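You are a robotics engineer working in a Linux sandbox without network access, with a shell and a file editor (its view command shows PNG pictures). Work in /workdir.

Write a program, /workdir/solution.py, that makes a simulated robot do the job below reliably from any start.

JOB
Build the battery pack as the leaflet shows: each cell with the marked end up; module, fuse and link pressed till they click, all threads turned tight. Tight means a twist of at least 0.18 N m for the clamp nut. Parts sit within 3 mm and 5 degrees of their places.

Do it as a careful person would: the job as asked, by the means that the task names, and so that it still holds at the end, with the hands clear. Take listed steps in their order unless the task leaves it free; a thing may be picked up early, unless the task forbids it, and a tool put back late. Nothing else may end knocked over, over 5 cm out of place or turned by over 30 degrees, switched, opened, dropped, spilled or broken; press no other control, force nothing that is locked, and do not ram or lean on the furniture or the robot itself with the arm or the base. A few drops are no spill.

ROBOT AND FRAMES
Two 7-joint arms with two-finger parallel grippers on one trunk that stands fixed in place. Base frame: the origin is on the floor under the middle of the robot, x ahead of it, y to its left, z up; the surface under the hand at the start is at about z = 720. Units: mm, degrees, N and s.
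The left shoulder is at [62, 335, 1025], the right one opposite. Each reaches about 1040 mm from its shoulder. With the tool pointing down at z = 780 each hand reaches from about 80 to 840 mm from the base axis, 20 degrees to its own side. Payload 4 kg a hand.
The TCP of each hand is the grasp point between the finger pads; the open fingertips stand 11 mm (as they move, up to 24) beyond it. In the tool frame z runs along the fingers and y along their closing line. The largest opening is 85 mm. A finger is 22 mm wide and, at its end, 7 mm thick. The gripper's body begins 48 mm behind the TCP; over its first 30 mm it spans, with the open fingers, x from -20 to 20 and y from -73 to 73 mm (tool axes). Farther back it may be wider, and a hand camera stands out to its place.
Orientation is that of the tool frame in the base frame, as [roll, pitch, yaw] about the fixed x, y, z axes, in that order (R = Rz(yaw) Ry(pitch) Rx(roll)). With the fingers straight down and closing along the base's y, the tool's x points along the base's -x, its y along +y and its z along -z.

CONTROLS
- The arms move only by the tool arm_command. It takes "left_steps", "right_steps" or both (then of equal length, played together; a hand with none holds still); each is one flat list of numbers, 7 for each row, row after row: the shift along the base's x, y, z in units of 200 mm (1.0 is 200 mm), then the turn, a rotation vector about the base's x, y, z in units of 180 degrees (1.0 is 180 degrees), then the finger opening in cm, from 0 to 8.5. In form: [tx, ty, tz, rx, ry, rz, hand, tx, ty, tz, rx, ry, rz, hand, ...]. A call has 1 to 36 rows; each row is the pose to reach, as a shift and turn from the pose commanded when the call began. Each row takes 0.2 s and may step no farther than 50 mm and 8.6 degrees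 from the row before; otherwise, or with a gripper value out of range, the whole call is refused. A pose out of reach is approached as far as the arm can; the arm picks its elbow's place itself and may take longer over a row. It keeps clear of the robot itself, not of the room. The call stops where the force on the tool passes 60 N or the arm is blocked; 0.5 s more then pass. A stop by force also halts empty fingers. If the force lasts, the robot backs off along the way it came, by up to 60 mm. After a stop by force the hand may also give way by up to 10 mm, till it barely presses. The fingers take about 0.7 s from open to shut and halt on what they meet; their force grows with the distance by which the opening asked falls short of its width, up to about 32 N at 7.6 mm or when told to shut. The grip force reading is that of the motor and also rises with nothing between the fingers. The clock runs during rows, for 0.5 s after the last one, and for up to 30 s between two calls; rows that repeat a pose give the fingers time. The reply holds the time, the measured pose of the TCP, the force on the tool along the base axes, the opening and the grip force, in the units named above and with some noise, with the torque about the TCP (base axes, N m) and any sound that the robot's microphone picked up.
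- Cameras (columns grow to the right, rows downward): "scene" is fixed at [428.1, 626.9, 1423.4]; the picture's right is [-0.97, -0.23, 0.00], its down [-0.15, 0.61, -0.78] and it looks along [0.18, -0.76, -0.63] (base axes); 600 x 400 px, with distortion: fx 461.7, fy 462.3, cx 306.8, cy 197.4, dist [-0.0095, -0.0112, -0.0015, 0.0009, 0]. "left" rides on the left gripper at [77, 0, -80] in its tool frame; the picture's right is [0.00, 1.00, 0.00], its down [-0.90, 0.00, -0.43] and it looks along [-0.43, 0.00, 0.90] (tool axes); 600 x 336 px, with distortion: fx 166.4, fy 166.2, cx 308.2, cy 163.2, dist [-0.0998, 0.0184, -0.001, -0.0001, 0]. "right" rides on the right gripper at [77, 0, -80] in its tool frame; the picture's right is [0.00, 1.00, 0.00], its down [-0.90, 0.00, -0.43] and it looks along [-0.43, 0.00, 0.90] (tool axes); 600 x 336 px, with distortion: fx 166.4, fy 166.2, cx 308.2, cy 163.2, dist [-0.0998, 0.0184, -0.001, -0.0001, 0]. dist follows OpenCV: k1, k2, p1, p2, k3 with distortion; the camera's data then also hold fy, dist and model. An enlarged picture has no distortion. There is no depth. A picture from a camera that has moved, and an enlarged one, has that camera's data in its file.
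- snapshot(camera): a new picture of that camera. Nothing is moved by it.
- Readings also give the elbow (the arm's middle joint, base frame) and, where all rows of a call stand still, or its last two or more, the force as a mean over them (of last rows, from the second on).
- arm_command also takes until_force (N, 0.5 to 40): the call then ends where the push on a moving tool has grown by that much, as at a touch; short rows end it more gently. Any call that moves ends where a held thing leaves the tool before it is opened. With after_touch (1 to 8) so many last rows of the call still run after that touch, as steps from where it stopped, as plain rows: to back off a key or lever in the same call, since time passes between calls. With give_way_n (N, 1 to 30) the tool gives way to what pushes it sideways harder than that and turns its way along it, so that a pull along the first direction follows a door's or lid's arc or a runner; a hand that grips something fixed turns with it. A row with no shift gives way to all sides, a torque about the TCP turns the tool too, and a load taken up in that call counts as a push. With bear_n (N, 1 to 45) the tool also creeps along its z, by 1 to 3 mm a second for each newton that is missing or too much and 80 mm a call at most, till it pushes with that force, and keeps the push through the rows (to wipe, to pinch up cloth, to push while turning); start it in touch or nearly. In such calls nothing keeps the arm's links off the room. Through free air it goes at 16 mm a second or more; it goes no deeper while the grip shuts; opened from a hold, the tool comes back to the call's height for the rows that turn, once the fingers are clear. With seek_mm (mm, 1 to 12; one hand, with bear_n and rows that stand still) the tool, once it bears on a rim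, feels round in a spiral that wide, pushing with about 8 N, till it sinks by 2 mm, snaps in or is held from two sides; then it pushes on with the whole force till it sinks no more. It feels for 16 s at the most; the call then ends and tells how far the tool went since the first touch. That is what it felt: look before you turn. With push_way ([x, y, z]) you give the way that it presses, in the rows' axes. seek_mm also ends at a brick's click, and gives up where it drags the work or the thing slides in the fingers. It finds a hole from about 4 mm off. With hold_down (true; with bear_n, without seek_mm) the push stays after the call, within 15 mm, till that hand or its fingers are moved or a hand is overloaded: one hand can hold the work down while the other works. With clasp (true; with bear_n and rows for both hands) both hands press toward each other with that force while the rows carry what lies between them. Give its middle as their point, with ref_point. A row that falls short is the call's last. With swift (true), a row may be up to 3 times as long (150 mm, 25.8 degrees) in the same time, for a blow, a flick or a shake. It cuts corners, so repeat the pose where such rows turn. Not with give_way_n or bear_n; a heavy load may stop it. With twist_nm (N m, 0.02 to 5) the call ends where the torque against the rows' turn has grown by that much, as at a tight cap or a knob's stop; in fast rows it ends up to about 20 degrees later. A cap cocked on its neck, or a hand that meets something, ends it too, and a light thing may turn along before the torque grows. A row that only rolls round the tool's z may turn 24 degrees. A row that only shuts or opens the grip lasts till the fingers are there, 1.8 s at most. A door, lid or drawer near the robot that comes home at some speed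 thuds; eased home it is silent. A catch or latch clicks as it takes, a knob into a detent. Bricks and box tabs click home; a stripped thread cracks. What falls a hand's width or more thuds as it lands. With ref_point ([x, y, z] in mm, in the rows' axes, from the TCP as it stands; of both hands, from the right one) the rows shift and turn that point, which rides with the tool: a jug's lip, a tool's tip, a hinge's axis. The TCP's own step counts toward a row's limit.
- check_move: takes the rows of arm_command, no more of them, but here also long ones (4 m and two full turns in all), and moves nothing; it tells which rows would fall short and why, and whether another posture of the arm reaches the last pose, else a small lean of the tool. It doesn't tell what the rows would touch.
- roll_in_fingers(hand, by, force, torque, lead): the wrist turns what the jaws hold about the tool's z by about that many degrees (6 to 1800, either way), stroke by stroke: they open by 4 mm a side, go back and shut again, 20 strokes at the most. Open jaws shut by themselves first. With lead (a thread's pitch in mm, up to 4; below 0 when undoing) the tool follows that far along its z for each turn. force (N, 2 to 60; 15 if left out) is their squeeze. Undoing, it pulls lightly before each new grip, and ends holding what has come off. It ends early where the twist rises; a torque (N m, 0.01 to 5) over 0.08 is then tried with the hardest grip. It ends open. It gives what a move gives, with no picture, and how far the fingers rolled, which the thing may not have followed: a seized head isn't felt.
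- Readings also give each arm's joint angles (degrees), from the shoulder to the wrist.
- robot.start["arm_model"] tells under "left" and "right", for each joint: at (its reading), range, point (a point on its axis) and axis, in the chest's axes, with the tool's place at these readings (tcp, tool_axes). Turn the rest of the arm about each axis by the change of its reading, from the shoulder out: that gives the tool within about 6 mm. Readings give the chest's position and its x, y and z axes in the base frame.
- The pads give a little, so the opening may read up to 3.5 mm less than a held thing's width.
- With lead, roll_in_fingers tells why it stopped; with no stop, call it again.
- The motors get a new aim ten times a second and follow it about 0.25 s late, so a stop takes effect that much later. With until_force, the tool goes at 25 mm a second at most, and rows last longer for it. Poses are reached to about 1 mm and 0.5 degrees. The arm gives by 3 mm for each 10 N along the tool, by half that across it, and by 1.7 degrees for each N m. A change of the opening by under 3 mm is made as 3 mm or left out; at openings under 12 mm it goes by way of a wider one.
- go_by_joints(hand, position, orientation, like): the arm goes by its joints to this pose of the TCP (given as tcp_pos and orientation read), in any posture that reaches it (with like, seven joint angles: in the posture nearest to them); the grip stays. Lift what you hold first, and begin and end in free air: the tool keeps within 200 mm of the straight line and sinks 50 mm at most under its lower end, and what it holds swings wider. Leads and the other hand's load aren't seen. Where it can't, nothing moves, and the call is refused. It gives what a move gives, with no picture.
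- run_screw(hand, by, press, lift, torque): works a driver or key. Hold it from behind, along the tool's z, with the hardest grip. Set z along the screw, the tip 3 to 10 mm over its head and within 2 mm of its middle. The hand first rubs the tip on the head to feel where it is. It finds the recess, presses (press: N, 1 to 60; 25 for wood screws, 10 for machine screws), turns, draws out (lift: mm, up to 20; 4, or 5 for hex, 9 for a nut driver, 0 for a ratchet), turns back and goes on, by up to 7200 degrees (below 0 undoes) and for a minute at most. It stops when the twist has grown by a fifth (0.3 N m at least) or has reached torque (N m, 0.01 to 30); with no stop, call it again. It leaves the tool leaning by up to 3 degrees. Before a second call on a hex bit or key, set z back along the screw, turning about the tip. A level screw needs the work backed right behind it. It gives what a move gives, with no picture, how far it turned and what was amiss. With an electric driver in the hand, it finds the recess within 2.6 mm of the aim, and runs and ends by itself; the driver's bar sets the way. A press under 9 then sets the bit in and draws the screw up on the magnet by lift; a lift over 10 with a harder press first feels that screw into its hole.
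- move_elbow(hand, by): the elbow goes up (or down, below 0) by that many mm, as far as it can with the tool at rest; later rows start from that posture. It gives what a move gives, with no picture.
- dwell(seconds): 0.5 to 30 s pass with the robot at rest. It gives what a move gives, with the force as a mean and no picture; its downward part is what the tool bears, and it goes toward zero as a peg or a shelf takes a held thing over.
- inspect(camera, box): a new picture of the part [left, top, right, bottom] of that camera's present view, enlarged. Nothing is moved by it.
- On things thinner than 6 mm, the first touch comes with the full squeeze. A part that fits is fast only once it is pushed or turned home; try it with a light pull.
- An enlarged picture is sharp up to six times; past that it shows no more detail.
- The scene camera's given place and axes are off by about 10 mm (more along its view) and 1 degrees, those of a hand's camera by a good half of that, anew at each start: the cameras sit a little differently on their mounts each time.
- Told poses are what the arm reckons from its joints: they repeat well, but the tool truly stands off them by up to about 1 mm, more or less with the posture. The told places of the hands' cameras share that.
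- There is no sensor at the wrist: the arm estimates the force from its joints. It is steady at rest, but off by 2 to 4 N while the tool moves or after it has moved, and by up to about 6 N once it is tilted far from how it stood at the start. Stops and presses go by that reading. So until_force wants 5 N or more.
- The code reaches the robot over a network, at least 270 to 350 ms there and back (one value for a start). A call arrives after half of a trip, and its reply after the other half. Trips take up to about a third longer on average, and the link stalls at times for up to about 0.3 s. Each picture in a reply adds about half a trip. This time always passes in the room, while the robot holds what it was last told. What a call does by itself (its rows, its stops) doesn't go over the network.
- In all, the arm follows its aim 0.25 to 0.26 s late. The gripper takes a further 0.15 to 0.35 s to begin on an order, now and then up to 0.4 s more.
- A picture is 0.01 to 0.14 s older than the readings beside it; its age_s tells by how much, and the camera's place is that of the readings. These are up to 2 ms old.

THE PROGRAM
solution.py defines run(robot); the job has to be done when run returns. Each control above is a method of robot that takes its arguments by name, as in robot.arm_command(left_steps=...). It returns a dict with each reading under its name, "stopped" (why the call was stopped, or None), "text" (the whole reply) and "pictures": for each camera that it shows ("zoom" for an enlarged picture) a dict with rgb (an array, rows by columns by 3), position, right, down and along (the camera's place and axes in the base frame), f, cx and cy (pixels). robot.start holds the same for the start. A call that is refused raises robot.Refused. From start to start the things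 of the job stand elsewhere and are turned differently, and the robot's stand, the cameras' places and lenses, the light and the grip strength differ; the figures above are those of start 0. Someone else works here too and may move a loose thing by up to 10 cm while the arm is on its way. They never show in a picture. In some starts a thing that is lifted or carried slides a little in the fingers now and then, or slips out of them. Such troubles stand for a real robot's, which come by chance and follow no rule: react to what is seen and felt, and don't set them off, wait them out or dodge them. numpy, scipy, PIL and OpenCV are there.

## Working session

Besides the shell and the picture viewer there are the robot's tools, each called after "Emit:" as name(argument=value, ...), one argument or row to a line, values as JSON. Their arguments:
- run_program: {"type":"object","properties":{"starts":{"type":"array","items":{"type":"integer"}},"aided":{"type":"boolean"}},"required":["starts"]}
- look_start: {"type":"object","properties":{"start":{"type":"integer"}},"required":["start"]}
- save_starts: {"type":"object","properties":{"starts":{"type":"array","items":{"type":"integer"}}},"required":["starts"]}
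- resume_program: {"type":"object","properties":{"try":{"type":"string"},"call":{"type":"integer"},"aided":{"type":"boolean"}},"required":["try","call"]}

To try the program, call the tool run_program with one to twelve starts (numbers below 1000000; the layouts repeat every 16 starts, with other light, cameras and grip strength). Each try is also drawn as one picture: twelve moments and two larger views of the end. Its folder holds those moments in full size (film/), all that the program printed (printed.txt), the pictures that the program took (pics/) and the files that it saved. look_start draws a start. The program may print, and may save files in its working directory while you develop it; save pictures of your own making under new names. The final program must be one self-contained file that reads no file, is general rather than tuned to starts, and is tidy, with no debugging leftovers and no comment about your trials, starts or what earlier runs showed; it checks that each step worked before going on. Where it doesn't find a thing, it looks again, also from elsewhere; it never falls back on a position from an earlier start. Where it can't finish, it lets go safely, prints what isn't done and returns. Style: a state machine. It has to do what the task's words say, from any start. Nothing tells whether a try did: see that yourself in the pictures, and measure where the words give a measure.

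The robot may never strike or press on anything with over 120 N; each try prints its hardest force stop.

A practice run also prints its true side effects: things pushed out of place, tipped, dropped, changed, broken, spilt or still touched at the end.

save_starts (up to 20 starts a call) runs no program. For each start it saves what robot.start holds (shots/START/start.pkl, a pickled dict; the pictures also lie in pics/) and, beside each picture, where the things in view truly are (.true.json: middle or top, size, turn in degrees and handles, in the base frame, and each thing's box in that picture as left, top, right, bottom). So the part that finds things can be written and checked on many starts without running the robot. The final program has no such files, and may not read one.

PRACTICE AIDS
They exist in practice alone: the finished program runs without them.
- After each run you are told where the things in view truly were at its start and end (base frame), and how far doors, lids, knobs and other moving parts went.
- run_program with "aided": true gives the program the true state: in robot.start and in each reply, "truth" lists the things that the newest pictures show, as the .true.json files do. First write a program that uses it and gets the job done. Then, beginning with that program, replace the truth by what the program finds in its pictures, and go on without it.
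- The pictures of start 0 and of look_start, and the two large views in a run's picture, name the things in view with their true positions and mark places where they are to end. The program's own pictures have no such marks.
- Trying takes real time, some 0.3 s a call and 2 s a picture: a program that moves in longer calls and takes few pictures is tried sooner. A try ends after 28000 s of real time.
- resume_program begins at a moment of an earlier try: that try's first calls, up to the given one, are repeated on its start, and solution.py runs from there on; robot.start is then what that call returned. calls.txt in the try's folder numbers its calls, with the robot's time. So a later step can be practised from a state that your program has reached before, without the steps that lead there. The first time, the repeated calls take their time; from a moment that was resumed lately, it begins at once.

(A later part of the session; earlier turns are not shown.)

```bash
cd /workdir && sed -n 1,330p src/c_vision.py
```

```text
# ---------------------------------------------------------------- finding things in pictures

def likeness(kind, views, turn, places, most=400):
    """How well the part, so turned, fits the views at each of these places: about 1 at best."""
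    points, normals, codes = kind.spots
    points, normals, halo, halo_normals = (apply(turn, each) for each in (points, normals, *kind.halo))
    chosen = sample(np.flatnonzero((points[:, 2] > kind.buried) & (normals[:, 2] > -0.9)), most)
    points, normals, codes = points[chosen], normals[chosen], codes[chosen]
    halo, halo_normals = sample(halo, most // 2), sample(halo_normals, most // 2)
    groups = 1.0 * (codes[:, None] == np.unique(codes))
    credit, seen = np.zeros((2, len(places), groups.shape[1]))
    spill, around = np.zeros((2, len(places)))
    for view in views:
        shown = view.shows(places, margin=np.ptp(points, axis=0).max() / 2)
        toward = unit(view.pose[:3, 3] - places[shown])
        colours = view.colour_at(view.project(places[shown, None] + points))
        weights = np.maximum(toward @ normals.T - 0.15, 0) * (colours != HIDDEN)
        credit[shown] += (weights * ((colours == codes) - 0.5 * (colours == COLOUR_CODE["mat"]))) @ groups
        seen[shown] += weights @ groups
        colours = view.colour_at(view.project(places[shown, None] + halo))
        weights = (np.abs(toward @ halo_normals.T) < 0.5) & (colours != HIDDEN)
        spill[shown] += (weights & (colours == COLOUR_CODE[kind.colour])).sum(axis=1)
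        around[shown] += weights.sum(axis=1)
    shares = np.sqrt(seen)
    return dot(shares, credit / (seen + 0.5)) / (shares.sum(axis=1) + 0.1) - 0.8 * spill / (around + 1)


def likeness_at(kind, views, pose):
    return likeness(kind, views, shifted(pose, -pose[:3, 3]), pose[None, :3, 3])[0]


def coloured_places(colour, views, places, margin):
    """Those places near which the colour shows in a fair share of the views."""
    votes, voters = np.zeros((2, len(places)))
    offsets = grid([-margin, 0, margin], [-margin, 0, margin], [0])
    for view in views:
        shown = np.flatnonzero(view.shows(places))
        colours = view.colour_at(view.project(places[shown, None] + offsets))
        votes[shown] += (colours == COLOUR_CODE[colour]).any(axis=1)
        voters[shown] += (colours != HIDDEN).all(axis=1)
    return places[votes > 0.45 * voters]


def search(kind, views, area, rests, most=1, floors=0.0):
    """The likeliest poses, well apart, with their likeness.

    A rest is a height over the table with the turns to try there. The floors tell how high each place is filled.
    """
    found = []
    for height, turns in rests:
        places = np.c_[area, np.full(len(area), TABLE + height)][np.full(len(area), height) > floors]
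        places = coloured_places(kind.colour, views, places, 0.42 * kind.size[0])
        rough = sample(places, 20000 // len(turns))
        if len(places):
            scores = np.array([likeness(kind, views, turn, rough, 50) for turn in turns])
            leads = np.argsort(-scores, axis=None)[:15 + 6 * most]
            for which in np.unique(leads // len(rough)):
                near = cKDTree(rough[leads[leads // len(rough) == which] % len(rough)]).query(places)[0] < 14
                found += [(score, shifted(turns[which], place))
                          for score, place in zip(likeness(kind, views, turns[which], places[near]), places[near])]
    best = []
    for score, pose in sorted(found, key=lambda entry: -entry[0]):
        if len(best) < most and all(norm(pose[:2, 3] - other[:2, 3]) > 17 for _, other in best):
            best.append((score, pose))
    return best


def hull_points(corners, pose, view):
    """Points along the outline of a convex body, in its frame, and the directions out of it in the picture."""
    pixels = view.project(apply(pose, corners))
    starts = cv2.convexHull(pixels.astype(np.float32), returnPoints=False).ravel()
    ends = np.roll(starts, -1)
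    sides = pixels[ends] - pixels[starts]
    lengths = np.r_[0, np.cumsum(norm(corners[ends] - corners[starts], axis=1))]
    along = spaced(0.4, lengths[-1] - 0.4, max(lengths[-1] / 160, 1.2))
    side = np.searchsorted(lengths, along) - 1
    share = ((along - lengths[side]) / np.diff(lengths)[side])[:, None]
    outward = unit(sides[side, ::-1] * [1, -1])
    outward *= np.sign(dot(outward, pixels[starts[side]] - pixels.mean(axis=0)))[:, None]
    return corners[starts[side]] * (1 - share) + corners[ends[side]] * share, outward


def outline_points(kind, solid, pose, view):
    """Points where a vivid colour ends on the outline of one solid of a part.

    Returns the points, the directions out of that colour in the picture, and the colour's codes.
    """
    points, outward = hull_points(solid.corners, pose, view)
    camera = inv(pose) @ view.pose
    eye, aside = camera[:3, 3], 0.4 * outward @ camera[:3, :2].T
    inner, outer = kind.colours_along(eye, np.vstack([points - aside, points + aside]) - eye).reshape(2, -1)
    within = points - 3 * aside
    mirrored = solid.grazed(eye, within - eye) & (view.colour_at(view.project(apply(pose, within))) != inner)
    keep = (inner == COLOUR_CODE[solid.colour]) & (outer != inner) & ~mirrored
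    if COLOUR_CODE[solid.colour] not in VIVID:
        inner, outward, keep = outer, -outward, keep & np.isin(outer, VIVID)
    return apply(pose, points[keep]), outward[keep], inner[keep]


def outlines(kind, views, pose):
    """Each view that has any of the part's outline, with the points, directions and colours of that."""
    found = []
    for view in views:
        pieces = [outline_points(kind, solid, pose, view) for solid in kind.solids if solid.colour]
        found.append((view, *map(np.concatenate, zip(*pieces))))
    return [outline for outline in found if len(outline[1])]


def find_edges(view, points, outward, codes, reach):
    """Where its colour ends, within reach of each outline point.

    Returns the points that could be seen, the normals of the planes from the camera through their
    edges, and which of them had an edge.
    """
    scale = view.f / norm(points.mean(axis=0) - view.pose[:3, 3])
    band = int(np.clip(round(scale), 2, 5))
    offsets = np.arange(-int(reach * scale) - 2 * band, int(reach * scale) + 2 * band + 1)
    centres = view.project(points)
    colours = view.colour_at(centres[:, None] + offsets[:, None] * outward[:, None])
    sums = [np.cumsum(mask, axis=1) for mask in (colours == codes[:, None], colours == HIDDEN)]
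    inner, middle, outer = sums[0][:, :-2 * band], sums[0][:, band:-band], sums[0][:, 2 * band:]
    fall = (2 * middle - inner - outer) / band * (sums[1][:, 2 * band:] == sums[1][:, :-2 * band])
    cuts = offsets[band:-band] + 0.5
    best = np.argmax(fall - 0.3 * np.abs(cuts) / cuts[-1], axis=1)
    edges = centres + cuts[best, None] * outward
    profile = view.rgb_at(edges[:, None] + np.linspace(-2.5, 2.5, 11)[:, None] * outward[:, None])
    contrast = profile[:, :1] - profile[:, -1:]
    inside = np.clip(dot(profile - profile[:, -1:], contrast) / (dot(contrast, contrast) + 1), 0, 1)
    edges += (inside.sum(axis=1) / 2 - 2.75)[:, None] * outward
    planes = unit(np.c_[outward, -dot(outward, edges - view.centre) / view.f] @ view.pose[:3, :3].T)
    found = fall.max(axis=1) > 0.7
    seen = found | (view.colour_at(centres) != HIDDEN)
    return points[seen], planes[seen], found[seen]


def close_in(guess, spread, rounds, merits, prior):
    """The best of many poses spread round the guess, ever more narrowly.

    merits rates the steps from a pose, given the fineness of the round; prior is the price of straying.
    """
    pose, best = guess, np.zeros(6)
    for narrowing, band in rounds:
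        tries = np.vstack([best, best + narrowing * np.random.default_rng(0).normal(size=(1200, 6))])
        steps = (tries - best) @ spread
        winner = np.argmax(merits(pose, steps, band) - prior * dot(tries, tries))
        pose, best = stepped(pose, steps[winner]), tries[winner]
    return pose


def carried(points, pose, steps):
    """Where the points of a part at this pose get to with each of these small steps."""
    return points + steps[:, None, :3] + np.cross(np.radians(steps[:, None, 3:]), points - pose[:3, 3])


def play_along(axes, play):
    return np.kron(np.eye(2), axes.T) * np.array(play, float)[:, None]


def snap_outline(kind, views, guess, spread):
    """The pose near the guess with most of its outline near an edge of its colour."""
    def merits(pose, steps, band):
        found, hits = outlines(kind, views, pose), [np.zeros((len(steps), 1))]
        every = 1 + sum(len(outline[1]) for outline in found) // 300
        for view, *outline in found:
            points, outward, codes = (each[::every] for each in outline)
            pixels = view.project(carried(points, pose, steps))
            across = outward * max(band * view.f / norm(pose[:3, 3] - view.pose[:3, 3]), 1.5)
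            inner, outer = view.colour_at(pixels - across), view.colour_at(pixels + across)
            hits.append((inner == codes) & (outer != codes) & (outer != HIDDEN))
        return np.hstack(hits).mean(axis=1)

    return close_in(guess, spread, ((1, 1.3), (0.35, 0.9), (0.12, 0.6)), merits, 0.012)


def fit_end_on(kind, view, guess):
    """Fits a held part that is seen from its top, where its width tells its distance.

    Its flanks mirror what is near them, so any sharp change of colour counts as an edge. Returns the
    pose, and whether it is beyond doubt.
    """
    def merits(pose, steps, band):
        points, outward = hull_points(kind.rounded, pose, view)
        pixels = view.project(carried(apply(pose, points), pose, steps))
        shades = cv2.GaussianBlur(np.log(view.rgb + np.float32(12)), (0, 0), 0.7 * band)
        inner, outer = (cv2.remap(shades, np.float32(pixels + way * band * outward), None, cv2.INTER_LINEAR)
                        for way in (-1, 1))
        contrast = norm(outer - inner, axis=-1)
        return (contrast / (contrast + 0.15 * band)).mean(axis=1)

    spread = play_along(view.tool[:3, :3], [3, 0.2, 3, 0.1, 1.5, 0.1])
    pose = close_in(guess, spread, ((1, 3), (0.4, 1.8), (0.15, 1), (0.05, 1)), merits, 0.004)
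    return pose, merits(pose, np.zeros((1, 6)), 1)[0] > 0.6 and norm((pose - guess)[:3, 3]) < 7


def fit_outline(kind, views, guess, play, axes=np.eye(3), reach=2.0):
    """Moves the part till its outlines lie on the edges in the views.

    play tells how far the guess may be off, along and about the given axes. Returns the pose and the
    share of the visible outline that lies on an edge.
    """
    spread = play_along(axes, play)
    pose, prior, share = snap_outline(kind, views, guess, spread), inv(spread).T, 0.0
    for reach in np.maximum(reach * np.array([1, 1, 0.6, 0.35, 0.2]), 1.2):
        rows = [np.zeros((0, 8))]
        for view, *outline in outlines(kind, views, pose):
            points, planes, found = find_edges(view, *outline, reach)
            levers = np.radians(np.cross(points - pose[:3, 3], planes))
            rows.append(np.c_[planes, levers, dot(planes, view.pose[:3, 3] - points), found])
        rows = np.vstack(rows)
        slopes, gaps = rows[rows[:, 7] > 0, :6], rows[rows[:, 7] > 0, 6]
        if len(gaps) < 8:
            return pose, 0.0
        step, moved = np.zeros(6), step_between(guess, pose)
        for width in reach * np.array([0.8, 0.4, 0.25]):
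            weights = np.sqrt(160 * len(views) / max(len(gaps), 60) / (1 + ((gaps - slopes @ step) / width) ** 2))
            step = np.linalg.lstsq(np.vstack([slopes * weights[:, None], prior]),
                                   np.r_[gaps * weights, -prior @ moved], rcond=None)[0]
        pose, share = stepped(pose, step), np.sum(np.abs(gaps - slopes @ step) < 0.8) / len(rows)
    return pose, share


def fit_held(kind, view, guess):
    """Fits a part in the fingers, allowing for a slide only where that fits clearly better.

    Returns the pose, and whether it is beyond doubt; one view tells too little about a part that has slid far.
    """
    def fit(slide, turn, reach):
        play = [max(slide, 2 * (kind is NUT)), 0.1, slide, 0.05, turn, 0.05]
        return fit_outline(kind, [view], guess, play, view.tool[:3, :3], reach)

    best, unmoved = fit(0.5, 0.15, 2)
    least = unmoved + 0.15
    for turn in (0.5, 6):
        if least < (0.6 if kind is CELL or kind.pins else 1):
            pose, share = fit(3.5, turn, 4)
            if share > max(least, 0.45):
                best, least = pose, share + 0.15
    return best, unmoved > 0.35 or kind in (CELL, NUT)


def stands_at(kind, view, pose):
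    """Whether the view shows the part at this pose, not leaning."""
    lean = 0.1 if kind.long else 2
    found, share = fit_outline(kind, [view], pose, [1.5, 1.5, 1, lean, lean, 1.5])
    return share > 0.62 and in_line(kind, pose, found)


def in_line(kind, pose, other):
    """Whether a part at the other pose stands straight over or under this one; a link's outline hides its lean."""
    step = step_between(pose, other)
    return norm(step[:2]) < 4.5 and norm(step[3:5]) < (16 if kind is LINK else 7)


def overhang(view, pose):
    """How far the clamp lies along its length from this pose, to judge by its end that is far from the camera."""
    way, lengths = pose[:3, 1] * np.sign(dot(pose[:3, 1], view.pose[:3, 2])), spaced(0, 200, 4)
    points = pose[:3, 3] + grid([-8, 0, 8], lengths) @ [pose[:3, 0], way]
    orange = (view.colour_at(view.project(points)) == COLOUR_CODE["orange"]).reshape(3, -1).any(axis=0)
    return way * (lengths[orange][-1] - CLAMP.size[1] / 2 if orange.any() else 0)


def pin_contrast(kind, views, pose):
    """How clearly a part's pins stand out from what lies beside them: 0 to 1."""
    contrasts = [np.zeros(1)]
    for view, pin in itertools.product(views, kind.solids[1:] if kind.pins else []):
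        aside = np.ptp(pin.outline[:, 1]) / 2 + 1.8
        points = grid([0], pin.outline[:, 1].mean() + [-aside, 0, aside], spaced(pin.bottom + 2.5, pin.top - 2, 1))
        eye = apply(inv(pose), view.pose[:3, 3])
        hidden = kind.solids[0].entry(eye, points - eye) < 1
        pixels = view.project(apply(pose, points))
        seen = ~(hidden | (view.colour_at(pixels) == HIDDEN)).reshape(3, -1).any(axis=0)
        left, middle, right = view.rgb_at(pixels.reshape(3, -1, 2))
        contrasts.append(np.sqrt(np.maximum(dot(middle - left, middle - right), 0))[seen])
    return min(np.concatenate(contrasts).mean() / 60, 1)


def fit_part(kind, views, guess, play, reach=2.0):
    """Fits a lying part. Returns its pose, likeness and share of outline.

    Which way round it lies is only decided from several views, since in one its body may hide its pins.
    """
    pose, share = fit_outline(kind, views, guess, play, reach=reach)
    if len(kind.lookalikes) > 1 and len(views) > 1:
        pose = max((pose @ turn for turn in kind.lookalikes),
                   key=lambda pose: likeness_at(kind, views, pose) + pin_contrast(kind, views, pose))
    return pose, likeness_at(kind, views, pose), share


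# ---------------------------------------------------------------- the cradle's label

LABEL_HEIGHT = TABLE + PLATE
LABEL_CORNERS = grid([-14, 14], [-104, 104], [0, 22])
MARKS = [(slot % 2 == 1, pose) for slot, y in enumerate(SLOT_Y)
         for pose in (frame(0, y, 0), frame(8.1, y, 13.8, pitch=-90))]
MARK_CORNERS = np.vstack([apply(pose, grid([-6, 6], [-12, 12], [0])) for _, pose in MARKS])
ROW_BOX = np.array([[(8.5, -116, 0), (36, 116, 70)]])
FINGERTIPS = np.array([(11, 46.7, 8.6), (11, -46.7, 8.6)])
ROUND_FINGERTIPS = grid([11], [-68, 68], [-28, 28])
FINE = 0.25     # spacing of the samples in which marks are looked for


def readable_marks(camera, tool, screens):
    """How much of the label shows from this tool pose in the cradle's frame: 0 to 8.

    A screen is a frame that rides on the tool, with the boxes in it that block the view.
    """
    eye = tool @ camera.on_tool
    local = apply(inv(eye), MARK_CORNERS)
    clear = np.all(np.abs(local[:, :2]) < (1.2, 0.85) * local[:, 2:], axis=1)
    for pose, boxes in [(np.eye(4), ROW_BOX)] + [(tool @ pose, boxes) for pose, boxes in screens]:
        clear &= ~crosses(boxes, apply(inv(pose), eye[:3, 3]), apply(inv(pose), MARK_CORNERS))
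    facing = [angle(eye[:3, 3] - pose[:3, 3], pose[:3, 2]) < 60 for _, pose in MARKS]
    return (clear.reshape(-1, 4).all(axis=1) & facing).reshape(-1, 2).any(axis=1).sum()


def summit(profile):
    """Where a profile peaks, in samples from its middle; NaN if it does so at one of its ends."""
    at = np.argmax(profile)
    if not 0 < at < len(profile) - 1:
        return np.nan
    low, top, high = profile[at - 1:at + 2]
    return at - (len(profile) - 1) / 2 + (low - high) / (2 * (low - 2 * top + high) - 1e-9)


def flat_patch(length, width):
    """Points that cover a rectangle, as rows and columns."""
    x, y = np.meshgrid(spaced(-length / 2, length / 2, FINE), spaced(-width / 2, width / 2, FINE), indexing="ij")
    return np.stack([x, y, 0 * x], -1)
```

```bash
cd /workdir && sed -n 1,238p src/e_plan.py | cut -c1-140; sed -n 1,75p tools/harness.py 2>/dev/null | cut -c1-220; ls tools
```

```text
# ---------------------------------------------------------------- where the parts go and how they can be held

PUSH_FITS = (MODULE, FUSE, LINK)


@dataclass(eq=False)
class Seat:
    name: str
    kind: Kind
    pose: np.ndarray        # in the cradle's frame
    rim: float              # the part first meets the pack this far above its seat
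    mouth: float            # and has found its way in below this height
    side: int = 0           # of the hand that has to fill it, if it matters
    filled: bool = False
    fast: bool = False      # whether its part has been pressed home or turned tight
    run_down: float = 0.0   # how far its nut has been screwed on
    felt_home: int = 0      # how often a press found it at its depth but brought no click

    @property
    def done(self):
        return self.filled and (self.fast or self.kind in (CELL, CLAMP, STRIP))


def leaflet():
    """The seats in the leaflet's order; those of the nuts are where their threads begin."""
    cells = [Seat(f"cell {8 - slot} ({'plus' if slot % 2 else 'minus'} up)", CELL,
                  frame(ROW_X, SLOT_Y[slot], 32.3, pitch=0 if slot % 2 else 180), 24, 18)
             for slot in (7, 5, 3, 1, 6, 4, 2, 0)]
    return cells + [Seat("clamp", CLAMP, frame(ROW_X, 0, 68.2), 13.3, 3),
                    Seat("contact strip", STRIP, frame(ROW_X, 0, 70.3), 10.3, 3),
                    Seat("right nut", NUT, frame(ROW_X, POSTS[0], 85.7), 3.2, 2.3, side=-1),
                    Seat("left nut", NUT, frame(ROW_X, POSTS[1], 85.7), 3.2, 2.3, side=1),
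                    Seat("guard module", MODULE, frame(-25, 60, 9.5), 7.2, 6.1),
                    Seat("fuse", FUSE, frame(-25, -12, 22), 11.2, 8),
                    Seat("link", LINK, frame(-25, -75, 22.2), 10, 6)]


@dataclass(eq=False)
class Grip:
    tool: np.ndarray        # in the part's frame
    width: float
    cost: float
    lean: float


def grips(width, lowest, depth, yaws, leans, cost=0.0, side=np.eye(4)):
    """Grips from above whose pads reach down to the lowest point and overlap the part by the depth."""
    pad = grid(spaced(-11, 11, 1), [0], tip_length(width) - spaced(0, 37, 1))
    found = []
    for yaw, lean in itertools.product(yaws, leans):
        points = apply(pointing((0, 0, 0), yaw, lean), pad)
        floor = points[:, 2].min()
        middle = points[points[:, 2] < floor + depth].mean(axis=0)
        tool = pointing(np.subtract(lowest, [middle[0], middle[1], floor]), yaw, lean)
        found.append(Grip(side @ tool, width, cost + (lean / 60) ** 2, lean))
    return found


SPOT = Kind("spot to press on", [], period=0)
LEANS = (0, -15, 15, -30, 30, -45, 45)
LYING = frame(pitch=-90)
GRIPS = {
    CELL: [grip for end in (frame(), frame(pitch=180)) for grip in (
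        grips(18.4, (0, 0, 8.5), 24, [0], LEANS, side=end) + grips(18.4, (0, 0, 16.5), 16, [0], LEANS, 0.8, end)
        + grips(18.4, (19, 0, -6.5), 16, [0, 180], (0, -25, 25), 2, end @ LYING))]
    + [grip for y in (0, -6, 6)
       for grip in grips(65, (0, y, -6.5), 16, [90, 270], (0, -20, 20), 3 + abs(y) / 12, LYING)],
    CLAMP: [grip for y in (0, -25, 25, -50, 50, -75, 75)
            for grip in grips(26.5, (0, y, -10.5), 10.5, [90], LEANS, (y / 55) ** 2)],
    STRIP: grips(15, (0, 0, 2), 10, [0], LEANS) + grips(20, (0, 0, 2), 10, [90], LEANS, 0.3),
    NUT: grips(25, (0, 0, -6), 11, [0], LEANS),
    MODULE: [grip for x in (0, -4, 4, -8, 8) for grip in grips(24, (x, -6, 2.5), 6.5, [0, 180], LEANS, (x / 4.5) ** 2)]
    + grips(17, (0, -6, 2.5), 6.5, [90, 270], LEANS, 0.3) + grips(46, (0, 0, -6.5), 6.5, [0, 180], LEANS, 3),
    FUSE: grips(29, (1.5, 0, -2.6), 7, [0, 180], (0, -20, 20, -35, 35, -45, 45, -55, 55, -62, 62), side=LYING),
    LINK: grips(22, (1.5, 0, -4), 10, [0, 180], (0, -20, 20, -35, 35, -45, 45, -55, 55, -62, 62), side=LYING),
    CRADLE: grips(36, (-25, -12, 2.5), 10, [0], (0, 15, 30, 45)),
    SPOT: grips(0, (0, 0, 0), 1, [0], (0, -15, 15, -30, 30)) + grips(0, (0, 0, 0), 1, [0], (-45, 45), 4),
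}

TOO_COSTLY = 7.0
PICK_STROKE, RELEASE_STROKE = 9.0, 6.0
HOVER = 60.0
SIGHT = np.array([-0.6, 0.0, 0.8])      # from a hand's camera to what it holds, in the tool frame


@dataclass
class Hold:
    """A hand holding a part that stands at a pose."""
    hand: Hand
    grip: Grip
    pose: np.ndarray
    cost: float

    @property
    def tool(self):
        return self.pose @ self.grip.tool


@dataclass
class Move:
    """A part's way from where it lies to a seat, or else to a free spot on the mat."""
    part: Part
    pick: Hold
    place: Hold
    cost: float
    seat: Seat = None
    within: np.ndarray = None   # the part's pose in that seat, in the cradle's frame
    meeting: tuple = None       # the holds of the giving and the taking hand in a handover
    dragged: bool = False       # whether shut fingertips draw the part over the mat
    retreat: bool = False       # whether it only empties the hand after a setback


def cheapest(options):
    return min((option for option in options if option), key=lambda option: option.cost, default=None)


class Planner:
    """Chooses hands and grips for one kind of part among the given obstacles."""

    def __init__(self, hands, kind, obstacles):
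        self.hands, self.kind, self.obstacles = hands, kind, obstacles

    def crowding(self, tool, width, stroke):
        """A penalty for the little room that the gripper has here and on its way down."""
        boxes = gripper_boxes(width + stroke, stroke)
        corners = apply(tool, box_corners(boxes))
        if corners[:, 2].min() < TABLE + 1:
            return np.inf
        low, high = corners.min(axis=0) - 6, corners.max(axis=0) + 6
        near = self.obstacles[np.all((self.obstacles > low) & (self.obstacles < high), axis=1)]
        near, room = apply(inv(tool), near), 6.0
        for lift in (0, 12, 28, 55):
            points = near - lift * tool[2, :3]
            points = points[np.all(np.abs(points - (25, 0, -140)) < (85, 82, 175), axis=1)]
            room = min(room, box_distance(boxes, points))
            if room < 0.8:
                return np.inf
        return excess(-room, -6, 3.3)

    def hold(self, hand, grip, poses, stroke, lift=HOVER):
        """The easiest of these poses at which the hand can have the part in this grip, or None."""
        tools = poses @ grip.tool
        upward = tools.copy()
        upward[:, 2, 3] += lift
        costs = (np.maximum(hand.strain(tools), hand.strain(upward)) + hand.misgivings(tools)
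                 + excess(angle(tools[:, :3, 2], -UP), 58, 4) + (tools[:, 2, 1] / 0.45) ** 2)
        best = Hold(hand, grip, None, TOO_COSTLY)
        for which in np.argsort(costs):
            if costs[which] < best.cost - 0.05:
                cost = costs[which] + self.crowding(tools[which], grip.width, stroke)
                best = min(best, Hold(hand, grip, poses[which], cost), key=lambda hold: hold.cost)
        return best if best.pose is not None else None

    def holds(self, pose, stroke, like=None, lift=HOVER):
        """The ways to hold the part at a pose, the easiest first; like limits them to some hands and grips."""
        every = itertools.product(self.hands, GRIPS[self.kind])
        pairs = every if like is None else [(hold.hand, hold.grip) for hold in like]
        found = [self.hold(hand, grip, pose @ self.kind.spins, stroke, lift) for hand, grip in pairs]
        return sorted(filter(None, found), key=lambda hold: hold.cost + hold.grip.cost)

    def places(self, pose, side, like=None):
        """The ways to hold the part in its seat; a nut has to be turned by the upright tool of its side.

        A slide along the camera's line of sight does not show, so over a socket that line had best be upright.
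        """
        if self.kind is NUT:
            holds = self.holds(pose, PICK_STROKE, like, lift=14)
            return [hold for hold in holds if hold.grip.lean == 0 and hold.hand.side == side]
        holds = self.holds(pose, RELEASE_STROKE, like)
        for hold in holds if self.kind in PUSH_FITS else []:
            hold.cost += 1.2 * norm(hold.tool[:2, :3] @ SIGHT) ** 4
        return sorted(holds, key=lambda hold: hold.cost + hold.grip.cost)

    @staticmethod
    def direct(part, picks, places):
        return cheapest(Move(part, pick, place, pick.cost + place.cost + pick.grip.cost)
                        for pick in picks for place in places if pick.hand is place.hand and pick.grip is place.grip)

    def handed_over(self, part, picks, places):
        """One hand picks a cell up and the other takes it by the free end."""
        pairs = [Move(part, pick, place, 3 + pick.cost + pick.grip.cost + place.cost + place.grip.cost)
                 for pick in picks for place in places
                 if pick.hand is not place.hand and pick.grip.tool[2, 3] * place.grip.tool[2, 3] < -1]
        for move in sorted(pairs, key=lambda move: move.cost)[:12]:
            move.meeting = meet(move.pick, move.place)
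            if move.meeting:
                return move
        return None

    def free_poses(self, bench, pitch, height, most=10):
        """Poses on the mat with room all round, within easy reach."""
        poses = [frame(*spot, TABLE + height, pitch=pitch, yaw=yaw)
                 for spot in bench.area(15, -25, -70, -25, -25) for yaw in ((0, -25, 25) if self.kind.long else [0])]
        spine = grid([0], spaced(-112, 112, 8) if self.kind.long else [0], [0])
        tree = cKDTree(np.vstack([self.obstacles, bench.covered])[:, :2])
        room = np.array([tree.query(apply(pose, spine)[:, :2])[0].min() for pose in poses])
        inside = [np.all(np.abs(apply(inv(bench.pose) @ pose, spine)[:, :2]) < bench.half - 10) for pose in poses]
        merit = np.minimum(room, 55) - 0.05 * np.array([norm(pose[:2, 3] - (560, 0)) for pose in poses])
        chosen = []
        for which in np.argsort(-merit):
            apart = all(norm(poses[which][:2, 3] - other[:2, 3]) > 50 for other in chosen)
            if inside[which] and room[which] > 24 and apart:
                chosen.append(poses[which])
        yaws = [0] if self.kind.long or not (self.kind.period or pitch % 180) else range(0, 360, 30)
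        return [stepped(pose, [0, 0, 0, 0, 0, yaw]) for pose in chosen[:most] for yaw in yaws]

    def staged(self, part, picks, stages, places=None):
        """Puts the part down at that stage from which it gets to its seat most easily."""
        moves = []
        for stage in stages:
            onward = self.direct(part, self.holds(stage, PICK_STROKE, places[:6]), places) if places else None
            move = (onward or not places) and self.direct(part, picks, self.holds(stage, PICK_STROKE, picks[:6]))
            if move:
                move.cost += 2 + (onward.cost if onward else 0)
                moves.append(move)
        return cheapest(moves)


def meet(pick, place):
    """Where in the air two hands can both hold a cell, or None."""
    giver_above = np.sign(pick.grip.tool[2, 3]) * pick.hand.side
    found = []
    for x, tilt, yaw in itertools.product((540, 580), (-30, -15, 0, 15, 30), (-20, 0, 20)):
        poses = frame(x, 0, 930, roll=tilt - 90 * giver_above, yaw=yaw) @ CELL.spins
        pair = []
        for hold in (pick, place):
            tools = poses @ hold.grip.tool
            lowest = (tools @ np.c_[box_corners(gripper_boxes(30)), np.ones(128)].T)[:, 2].min(axis=1)
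            costs = hold.hand.strain(tools) + excess(-lowest, -860, 10) + excess(tools[:, 2, 2], -0.3, 0.4)
            pair.append(Hold(hold.hand, hold.grip, poses[np.argmin(costs)], costs.min()))
        found.append(pair)
    boxes, skin = gripper_boxes(20 + PICK_STROKE, PICK_STROKE), gripper_points(20 + PICK_STROKE)
    for giver, taker in sorted(found, key=lambda pair: pair[0].cost + pair[1].cost):
        if giver.cost + taker.cost < 3 and box_distance(boxes, apply(inv(giver.tool) @ taker.tool, skin)) > 6:
            return giver, taker
    return None
__pycache__
at.sh
build.sh
cal.pkl
calload.py
calls.sh
ck.py
dev.py
devrun.py
ed.py
exp2.py
exp_base.py
exp_cal.py
exp_push.py
geo.py
holds.py
hs.py
ins.py
lg.sh
meas.py
mont.py
near.py
opt.json
opt.sh
p_l10.py
p_lift.py
p_map.py
p_only.py
p_peel.py
pal.npy
pf.py
plotw.py
py
refit.py
showfit.py
sm.sh
stat.py
sv.py
t_cal.py
t_close.py
t_dims.py
t_find.py
t_mod.py
t_pad.py
t_plan.py
t_strip.py
t_world.py
world.pkl
x0_right.npy
```

```bash
cd /workdir && cat tools/devrun.py | cut -c1-250; cat tools/pf.py | cut -c1-250; cat tools/opt.sh; sed -n 330,430p src/c_vision.py
```

```text
"""Dev harness: logs calls, views and fits; checkpoints the Builder at each state; resumes."""
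import sys,os,pickle,types,time,re,json,traceback
sys.path.insert(0,'/workdir/tools')
from dev import source
import numpy as np
np.set_printoptions(precision=2,suppress=True,linewidth=200)
def module(text=None):
    m=types.ModuleType('cur'); sys.modules['cur']=m; text=text or source(); exec(compile(text,'cur.py','exec'),m.__dict__); return m
def shared(m):
    d={('kind',k.name):k for k in m.GRIPS}
    d.update({('grip',k.name,i):g for k in m.GRIPS for i,g in enumerate(m.GRIPS[k])}); return d
def dump(m,obj,path,robot=None):
    ids={id(v):k for k,v in shared(m).items()}
    if robot is not None: ids[id(robot)]=('robot',)
    class P(pickle.Pickler):
        def persistent_id(s,o): return ids.get(id(o))
    with open(path,'wb') as f: P(f,4).dump(obj)
def load(m,path,robot=None):
    m.Camera.offset=np.eye(4); m.Bench.covered=m.NO_POINTS
    d=shared(m); d[('robot',)]=robot
    class U(pickle.Unpickler):
        def persistent_load(s,k): return d.get(tuple(k))
    return U(open(path,'rb')).load()
class Proxy:
    def __init__(s,r,log,n=0): s.r,s.log,s.n=r,log,n; s.start=r.start; s.Refused=r.Refused; s.truth=r.start.get('truth'); s.t=0
    def note(s,h,rep): return ''
    def __getattr__(s,name):
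        def call(**k):
            s.n+=1
            try: rep=getattr(s.r,name)(**k)
            except s.r.Refused as e: s.log('  #%d %s REFUSED %s'%(s.n,name,e)); raise
            s.t=rep.get('time_s',s.t)
            if rep.get('truth'): s.truth=rep['truth']
            if name in('inspect','check_move'):
                if 'fall short' in rep['text']: s.log('  #%d check: %s'%(s.n,rep['text'][:200].replace('\n',' ')))
                return rep
            h=k.get('hand') or ('left' if 'left_steps' in k else 'right')
            o={a:b for a,b in k.items() if not a.endswith('steps') and a not in('hand','like','orientation','push_way')}
            if 'bear_n' in o and len(k.get(h+'_steps',[]))==19*7: o={'rock':8}
            extra=[l for l in rep['text'].split('\n') if not re.match(r'(time_s|left_|right_|chest)',l) and l.strip() and 'joints allow' not in l]
            s.log('  #%d t%.0f %s %s%s p%s w%.1f F%s %s %s'%(s.n,s.t,h[0],'' if name=='arm_command' else name,o or '',np.array(rep[h+'_tcp_pos']),rep[h+'_width'],np.array(rep[h+'_force']).round().astype(int),s.note(h,rep),' | '.join(extra)[:400]))
            if name=='roll_in_fingers' or 'heard' in rep['text'] or 'leaves' in rep['text'] or 'left the' in rep['text']:
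                s.n+=1; T=s.r.snapshot(camera='scene').get('truth') or []
                s.log('    tq',rep[h+'_wrist_torque'],[(t['name'].split()[-1],[int(c) for c in t['centre']],t['tilt'] if t['name']!='pack cradle' else t['yaw']) for t in T if (t['name']!='pack cell' and t['centre'][2]>738) or (t['name']=='pack cell' 
            rep.pop('pictures',None); return rep
        return call
def run(robot):
    text=source(); open('cur.py','w').write(text); m=module(text); F=open('log.txt','w')
    def log(*a): print(*a,file=F,flush=True)
    opt=json.load(open('/workdir/tools/opt.json')); os.makedirs('ck',exist_ok=True); os.makedirs('fits',exist_ok=True)
    px=Proxy(robot,log,opt.get('call',0))
    if opt.get('resume'):
        b,name=load(m,'/workdir/runs/%s/ck/%d.pkl'%(opt['resume'],opt['call']),px)
        name=opt.get('as',name)
        for old,new in zip(b.world.seats,m.leaflet()):
            if not(old.filled and old.kind is m.NUT): old.pose=new.pose
            old.rim,old.side,old.mouth=new.rim,new.side,new.mouth; old.__dict__.setdefault('fast',False); old.__dict__.setdefault('run_down',0.0)
        st=px.start; px.start=pickle.load(open('/workdir/shots/3/start.pkl','rb')); fresh=m.Builder(px); px.start=st
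        for h_ in b.hands:
            if 'label_height' in h_.__dict__:
                h_.camera.rise=732-h_.__dict__.pop('label_height'); h_.aim[2,3]+=h_.camera.rise; h_.calibrated=True
        for o_,n_ in [(b,fresh),(b.world,fresh.world)]+list(zip(b.hands,fresh.hands)):
            for k_,v_ in n_.__dict__.items(): o_.__dict__.setdefault(k_,v_)
        w_=b.world.bench; w_.wood=w_.wood[m.cKDTree(b.world.cradle.points[:,:2]).query(w_.wood[:,:2])[0]>4]
    else: b,name=m.Builder(px),'unfold'
    m.LOG,m.PX=log,px
    def truth(*names):
        px.n+=1; T=robot.snapshot(camera='scene').get('truth') or []
        log('    TRUTH',[(t['name'].split()[-1],t['centre'],t['yaw'],t['tilt']) for t in T if t['name'].split()[-1] in names])
    m.TRUTH=truth
    if opt.get('patch'): exec(open('/workdir/tools/'+opt['patch']).read(),m.__dict__)
    def note(h,rep):
        hand=b.hands[h=='right']; pose=hand.camera.true_tool(m.frame(*rep[h+'_tcp_pos'],*rep[h+'_orientation'])); mv=b.move
        f=sys._getframe(); out=''; st=None
        while f:
            if f.f_code.co_name=='follow' and 'part' in f.f_locals: out+='e%s'%np.array2string(m.step_between(f.f_locals['part'][-1],pose)[:3],precision=1)
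            if f.f_code.co_name in('insert','work_in','press','press_home','release') and 'hand' in f.f_locals: st=f
            f=f.f_back
        if st and st.f_code.co_name=='press_home' and 'hold' in st.f_locals: out+=' over %.1f'%(pose[2,3]-st.f_locals['hold'].tool[2,3])
        elif st and mv.seat and hand is b.hand and b.held is not None:
            d=m.step_between(mv.within,m.inv(b.world.cradle.pose)@pose@b.held)
            if d[2]<40: out+=' S%s%.1fdeg,y%.1f'%(np.array2string(d[:3],precision=1),np.linalg.norm(d[3:5]),d[5])
        return out
    px.note=note
    def wrapfit(fn):
        f=getattr(m,fn)
        def g(kind,views,guess,play,*a,**k):
            r=f(kind,views,guess,play,*a,**k)
            if len(views)<=3 and not(fn=='fit_outline' and sys._getframe(1).f_code.co_name=='fit_part'):
                g.n+=1; tag='%d_%s%d'%(px.n,fn[4],g.n); who=sys._getframe(1).f_code.co_name
                ax=a[0] if a and fn=='fit_outline' else np.eye(3); st=m.step_between(guess,r[0]); st=np.r_[st[:3]@ax,st[3:]@ax]
                c=m.apply(r[0],(kind.corners.min(0)+kind.corners.max(0))/2); tr=[t for t in px.truth or [] if t['name'].endswith(kind.name.split()[-1])]
                t=min(tr,key=lambda t:np.linalg.norm(t['centre']-c)) if tr else None
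                log('  fit',tag,who,kind.name,'step',st,np.array(r[1:]),'err %s tilt %.1f/%s'%(c-t['centre'],m.angle(r[0][:3,2],m.UP),t['tilt']) if t else '')
                for v in views: v.__dict__.pop('colours',None) if False else None
                dump(m,dict(kind=kind,views=[{k_:x for k_,x in v.__dict__.items() if k_!='colours'} for v in views],guess=guess,play=play,a=a,k=k,r=r,truth=t,who=who),'fits/%s.pkl'%tag)
            return r
        g.n=0; setattr(m,fn,g)
    wrapfit('fit_outline'); wrapfit('fit_part')
    def wraphold(fn):
        f=getattr(m,fn)
        def g(kind,view,guess):
            r=f(kind,view,guess); st=m.step_between(guess,r[0]); ax=view.tool[:3,:3]; st=np.r_[st[:3]@ax,st[3:]@ax]
            c=m.apply(r[0],(kind.corners.min(0)+kind.corners.max(0))/2); tr=[t for t in px.truth or [] if t['name'].endswith(kind.name.split()[-1])]
            t=min(tr,key=lambda t:np.linalg.norm(t['centre']-c)) if tr else None; tag='%d_%s'%(px.n,fn[4])
            log('  hold',tag,'check_hold',kind.name,'step',st,'clear' if r[1] else 'UNCLEAR','err %s tilt %.1f/%s'%(c-t['centre'],m.angle(r[0][:3,2],m.UP),t['tilt']) if t else '')
            dump(m,dict(kind=kind,views=[{k_:x for k_,x in view.__dict__.items() if k_!='colours'}],guess=guess,play=None,a=(),k={},r=r,truth=t,who=fn),'fits/%s.pkl'%tag)
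            return r
        setattr(m,fn,g)
    wraphold('fit_end_on'); wraphold('fit_held')
    sl=m.sight_label
    def sight(view,near):
        r=sl(view,near); log('  label',None if r is None else (len(r[1]),m.step_between(near,r[0])[[0,1,2,5]]))
        if r is None or len(r[1])<7: dump(m,dict(view={k_:x for k_,x in view.__dict__.items() if k_!='colours'},near=near),'fits/%d_label.pkl'%px.n)
        return r
    m.sight_label=sight
    def desc(h): return '%s%+d/%d:%.1f'%(h.hand.name[0],h.grip.lean,(m.swing_and_twist(h.tool)[1]+180)%360-180,h.cost)
    def hook(state):
        nm=state.__name__; mv=b.move
        log('%s #%d t%.0f'%(nm.upper(),px.n,px.t),*(['%s>%s'%(mv.part.kind.name,mv.seat.name if mv.seat else mv.place.pose[:2,3]),mv.part.pose[:3,3],desc(mv.pick),desc(mv.place)] if nm in('fetch','draw_cradle') else []))
        if nm in('choose','insert','hand_over','carry','peel','recover','tighten','press','press_home','screw_on') and not os.path.exists('ck/%d.pkl'%px.n): dump(m,(b,nm),'ck/%d.pkl'%px.n,px)
        if b.setbacks>opt.get('setbacks',6) or px.t>opt.get('until',3900): return False
        if nm=='choose' and sum(s.filled for s in b.world.seats)>=opt.get('stop',99): return False
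        return True
    def pr(*a):
        log('PRINT',*a); print(*a); e=sys.exc_info()[1]
        if isinstance(e,(ValueError,IndexError)): log(traceback.format_exc()); b.setbacks=99
        if e: log('  truth',[(t['name'].split()[-1],[int(c) for c in t['centre']],t['tilt']) for t in px.truth or []])
    m.print=pr
    states=[n for n in vars(m.Builder) if n in m.STATES] if hasattr(m,'STATES') else opt['states']
    for n in states:
        def mk(f):
            def w(self):
                if sys._getframe(1).f_code.co_name=='run' and not hook(f): return None
                return f(self)
            w.__name__=f.__name__; return w
        setattr(m.Builder,n,mk(getattr(m.Builder,n)))
    if name!='unfold':
        uf=m.Builder.unfold
        def first(self): m.Builder.unfold=uf; return getattr(self,name)
        m.Builder.unfold=first
    try: b.run()
    except Exception: log(traceback.format_exc()); print(traceback.format_exc()[-600:])
    log('END t%.0f'%px.t,[s.name for s in b.world.seats if not s.filled])
"""pf.py 'RUNGLOB' kind : one line per push-fit insertion"""
import sys,re,glob
for f in sorted(glob.glob(f'/workdir/runs/{sys.argv[1]}/log.txt')):
    cur=None; out=None
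    for l in list(open(f))+['INSERT']:
        k=re.match(r'FETCH #\d+ t\d+ (.*?)>(.*?) \[.*\] (\S+) (\S+)$',l.strip())
        if k: cur=(k[2],k[4].split(':')[0])
        if l.startswith(('INSERT','RELEASE','RECOVER')) and out: print(' '.join(out)); out=None
        if l.startswith('INSERT #') and cur and cur[0]==sys.argv[2]: out=[f.split('/')[3].replace('start',''),l.split()[1],cur[1]]
        if out is None: continue
        S=re.search(r'S\[(.*?)\]',l); s=S and '[%s]'%re.sub(' +',' ',S[1].strip())
        e=re.search(r'check_hold.*err \[(.*?)\]',l)
        if e and not any(o.startswith('T') for o in out): out=[o for o in out if not o.startswith('err')]+['err'+str([round(float(x),1) for x in e[1].split()]).replace(',','')]
        if 'until_force' in l and 'changed by' in l and s: out.append('T'+s)
        if 'seek_mm' in l and s: out.append('SEEK'+s)
        if 'snap' in l or 'click' in l: out.append('snap'+(s or ''))
#!/bin/bash
# usage: opt.sh [stop N] [resume RUN CALL]; also installs the dev solution.py
python3 - "$@" <<'P'
import sys,json,re
a=sys.argv[1:]; o={}
if 'stop' in a: o['stop']=int(a[a.index('stop')+1])
if 'until' in a: o['until']=int(a[a.index('until')+1])
if 'patch' in a: o['patch']=a[a.index('patch')+1]
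if 'setbacks' in a: o['setbacks']=int(a[a.index('setbacks')+1])
if 'as' in a: o['as']=a[a.index('as')+1]
if 'resume' in a: o['resume']=a[a.index('resume')+1]; o['call']=int(a[a.index('resume')+2])
s=open('/workdir/src/g_build.py').read(); o['states']=re.findall(r'    def (\w+)\(self\)',s[s.index('# -- states'):])
json.dump(o,open('/workdir/tools/opt.json','w'))
open('/workdir/solution.py','w').write("import sys\nsys.path.insert(0,'/workdir/tools')\nfrom devrun import run\n")
P
    return np.stack([x, y, 0 * x], -1)


def read_marks(view, cradle):
    """The middles of the label's plus and minus marks: in the cradle's frame and in the picture."""
    patch, mark_patch = flat_patch(27, 36), flat_patch(14, 23)
    u, v = np.abs(mark_patch[..., 0]), np.abs(mark_patch[..., 1])
    minus = (v < 4) & (u < 1) | (v > 10.7) | (u > 6.2)
    found = []
    for plus, mark in MARKS:
        pose = cradle @ mark
        sight, covered = view.pose[:3, 3] - pose[:3, 3], view.colour_at(view.project(apply(pose, mark_patch[::8, ::8])))
        if angle(sight, pose[:3, 2]) > 68 or np.any(covered == HIDDEN):
            continue
        shape = (minus | plus & (v < 1) & (u < 4.3)).astype(np.float32)
        shape = cv2.GaussianBlur(shape, (0, 0), 0.8 * norm(sight) / view.f / FINE)
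        whiteness = view.rgb_at(view.project(apply(pose, patch))).min(axis=2)
        match = cv2.matchTemplate(whiteness, shape, cv2.TM_CCOEFF_NORMED)
        shift = FINE * np.array([summit(match.max(axis=1)), summit(match.max(axis=0)), 0])
        if match.max() > 0.6 and np.isfinite(shift).all():
            found.append(np.r_[mark[:3, 3], view.project(apply(pose, shift))])
    return np.reshape(found, (-1, 5))


def read_fingertips(views):
    """The tips of the light stripes on the open pads: in the tool frame and in the first of the views."""
    def colours(tip, patch):
        return np.array([view.rgb_at(view.project(apply(view.tool @ frame(*tip, pitch=-90), patch))) for view in views])

    stripe, asides, changes = (np.abs(flat_patch(1, 9)[:1, :, 1]) < 3.1).astype(np.float32), [], []
    for tip in FINGERTIPS:
        flanks = np.minimum(colours(tip, flat_patch(12, 21) - (17, 0, 0)).min(axis=3).mean(axis=(0, 1)), 110)
        asides.append(FINE * summit(cv2.matchTemplate(flanks[None], stripe, cv2.TM_CCOEFF_NORMED)[0]))
        ends = colours(tip, flat_patch(17, 3) + (0, np.nan_to_num(asides[-1]), 0)).mean(axis=2)
        changes.append(norm(ends[:, 3:] - ends[:, :-3], axis=2).max(axis=0))
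    first = np.argmax(np.max(changes, axis=0) > 0.4 * np.max(changes))
    near = np.abs(np.arange(len(changes[0])) - first - 2) < 7
    steps = np.array([(0, aside, FINE * summit(change * near)) for aside, change in zip(asides, changes)])
    if not np.isfinite(steps).all():
        raise Setback("the fingertips could not be made out")
    return np.c_[FINGERTIPS, views[0].project(apply(views[0].tool, FINGERTIPS + steps))]


def sight_label(view, near):
    """Looks for the label round this pose. Returns the cradle's rough pose and the marks, or None."""
    area = near[:2, 3] + grid(spaced(-21, 21, 3), spaced(-21, 21, 3))
    turns = [frame(yaw=heading(near) + turn) for turn in spaced(-6, 6, 2)]
    found = [pose for score, pose in search(CRADLE, [view], area, [(near[2, 3] - TABLE, turns)]) if score > 0.35]
    found += [snap_outline(CRADLE, [view], pose, np.diag([3, 4, 0, 0, 0, 1.5])) for pose in found]
    marks, pose = max(((read_marks(view, pose), pose) for pose in [near] + found), key=lambda pair: len(pair[0]))
    if len(marks) < 3:
        return None
    pose = fit_label(view, marks, pose, rise=10)
    marks = read_marks(view, pose)
    return (pose, marks) if len(marks) >= 4 and np.ptp(marks[:, 1]) > 70 else None


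def unmistakable(sighting):
    """Whether so much of the label was read that it cannot have been taken for itself two slots further on."""
    return bool(sighting) and np.ptp(sighting[1][:, 1]) > 130


def misses(view, pose, marks):
    """How far the marks of a thing at this pose lie from where they were read, in units of their accuracy."""
    points = apply(pose, marks[:, :3])
    scale = norm(view.pose[:3, 3] - points, axis=1)[:, None] / view.f
    return ((view.project(points) - marks[:, 3:]) * scale).ravel() / 0.08


def fit_label(view, marks, guess, rise=0.7):
    """The cradle's pose from the marks in one view; rise tells how far the guess may be off in height."""
    def residuals(x):
        return np.r_[misses(view, frame(*x[:3], yaw=x[3]), marks), (x[2] - guess[2, 3]) / rise]

    x = least_squares(residuals, np.r_[guess[:3, 3], heading(guess)], loss="soft_l1").x
    return frame(*x[:3], yaw=x[3])


def fit_camera(camera, sightings, guess, tip_views=()):
    """Finds the camera's place on its tool, and the tool's on its arm. Returns the cradle's pose.

    It takes views of the label, in each of which the arm is a little off, and of the fingertips.
    """
    tips = read_fingertips(tip_views) if tip_views else None
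    spread = np.repeat([1.5, 8, 0.5] + [0.5, 0.1] * len(sightings), 3)

    def residuals(x):
        pose, steps = frame(*x[:3], yaw=x[3]), x[7:].reshape(-1, 6)
        camera.offset, camera.correction = frame(*x[4:7]), stepped(np.eye(4), steps[0])
        seen = [misses(view, stepped(pose, step), marks) for (view, marks), step in zip(sightings, steps[1:])]
        seen += [misses(view, view.tool, tips) for view in tip_views[:1]]
        return np.r_[np.concatenate(seen), (x[2] - LABEL_HEIGHT) / 0.7, x[4:] / spread]

    start = np.r_[guess[:2, 3], LABEL_HEIGHT, heading(guess), 0, 0, 0, step_between(np.eye(4), camera.correction)]
    x = least_squares(residuals, np.r_[start, np.zeros(6 * len(sightings))], loss="soft_l1").x
    left = np.abs(residuals(x))
    if np.median(left) > 2 or left[-len(spread):].max() > 6:
        raise Setback("the views of the label do not agree")
    return frame(*x[:3], yaw=x[3])
```

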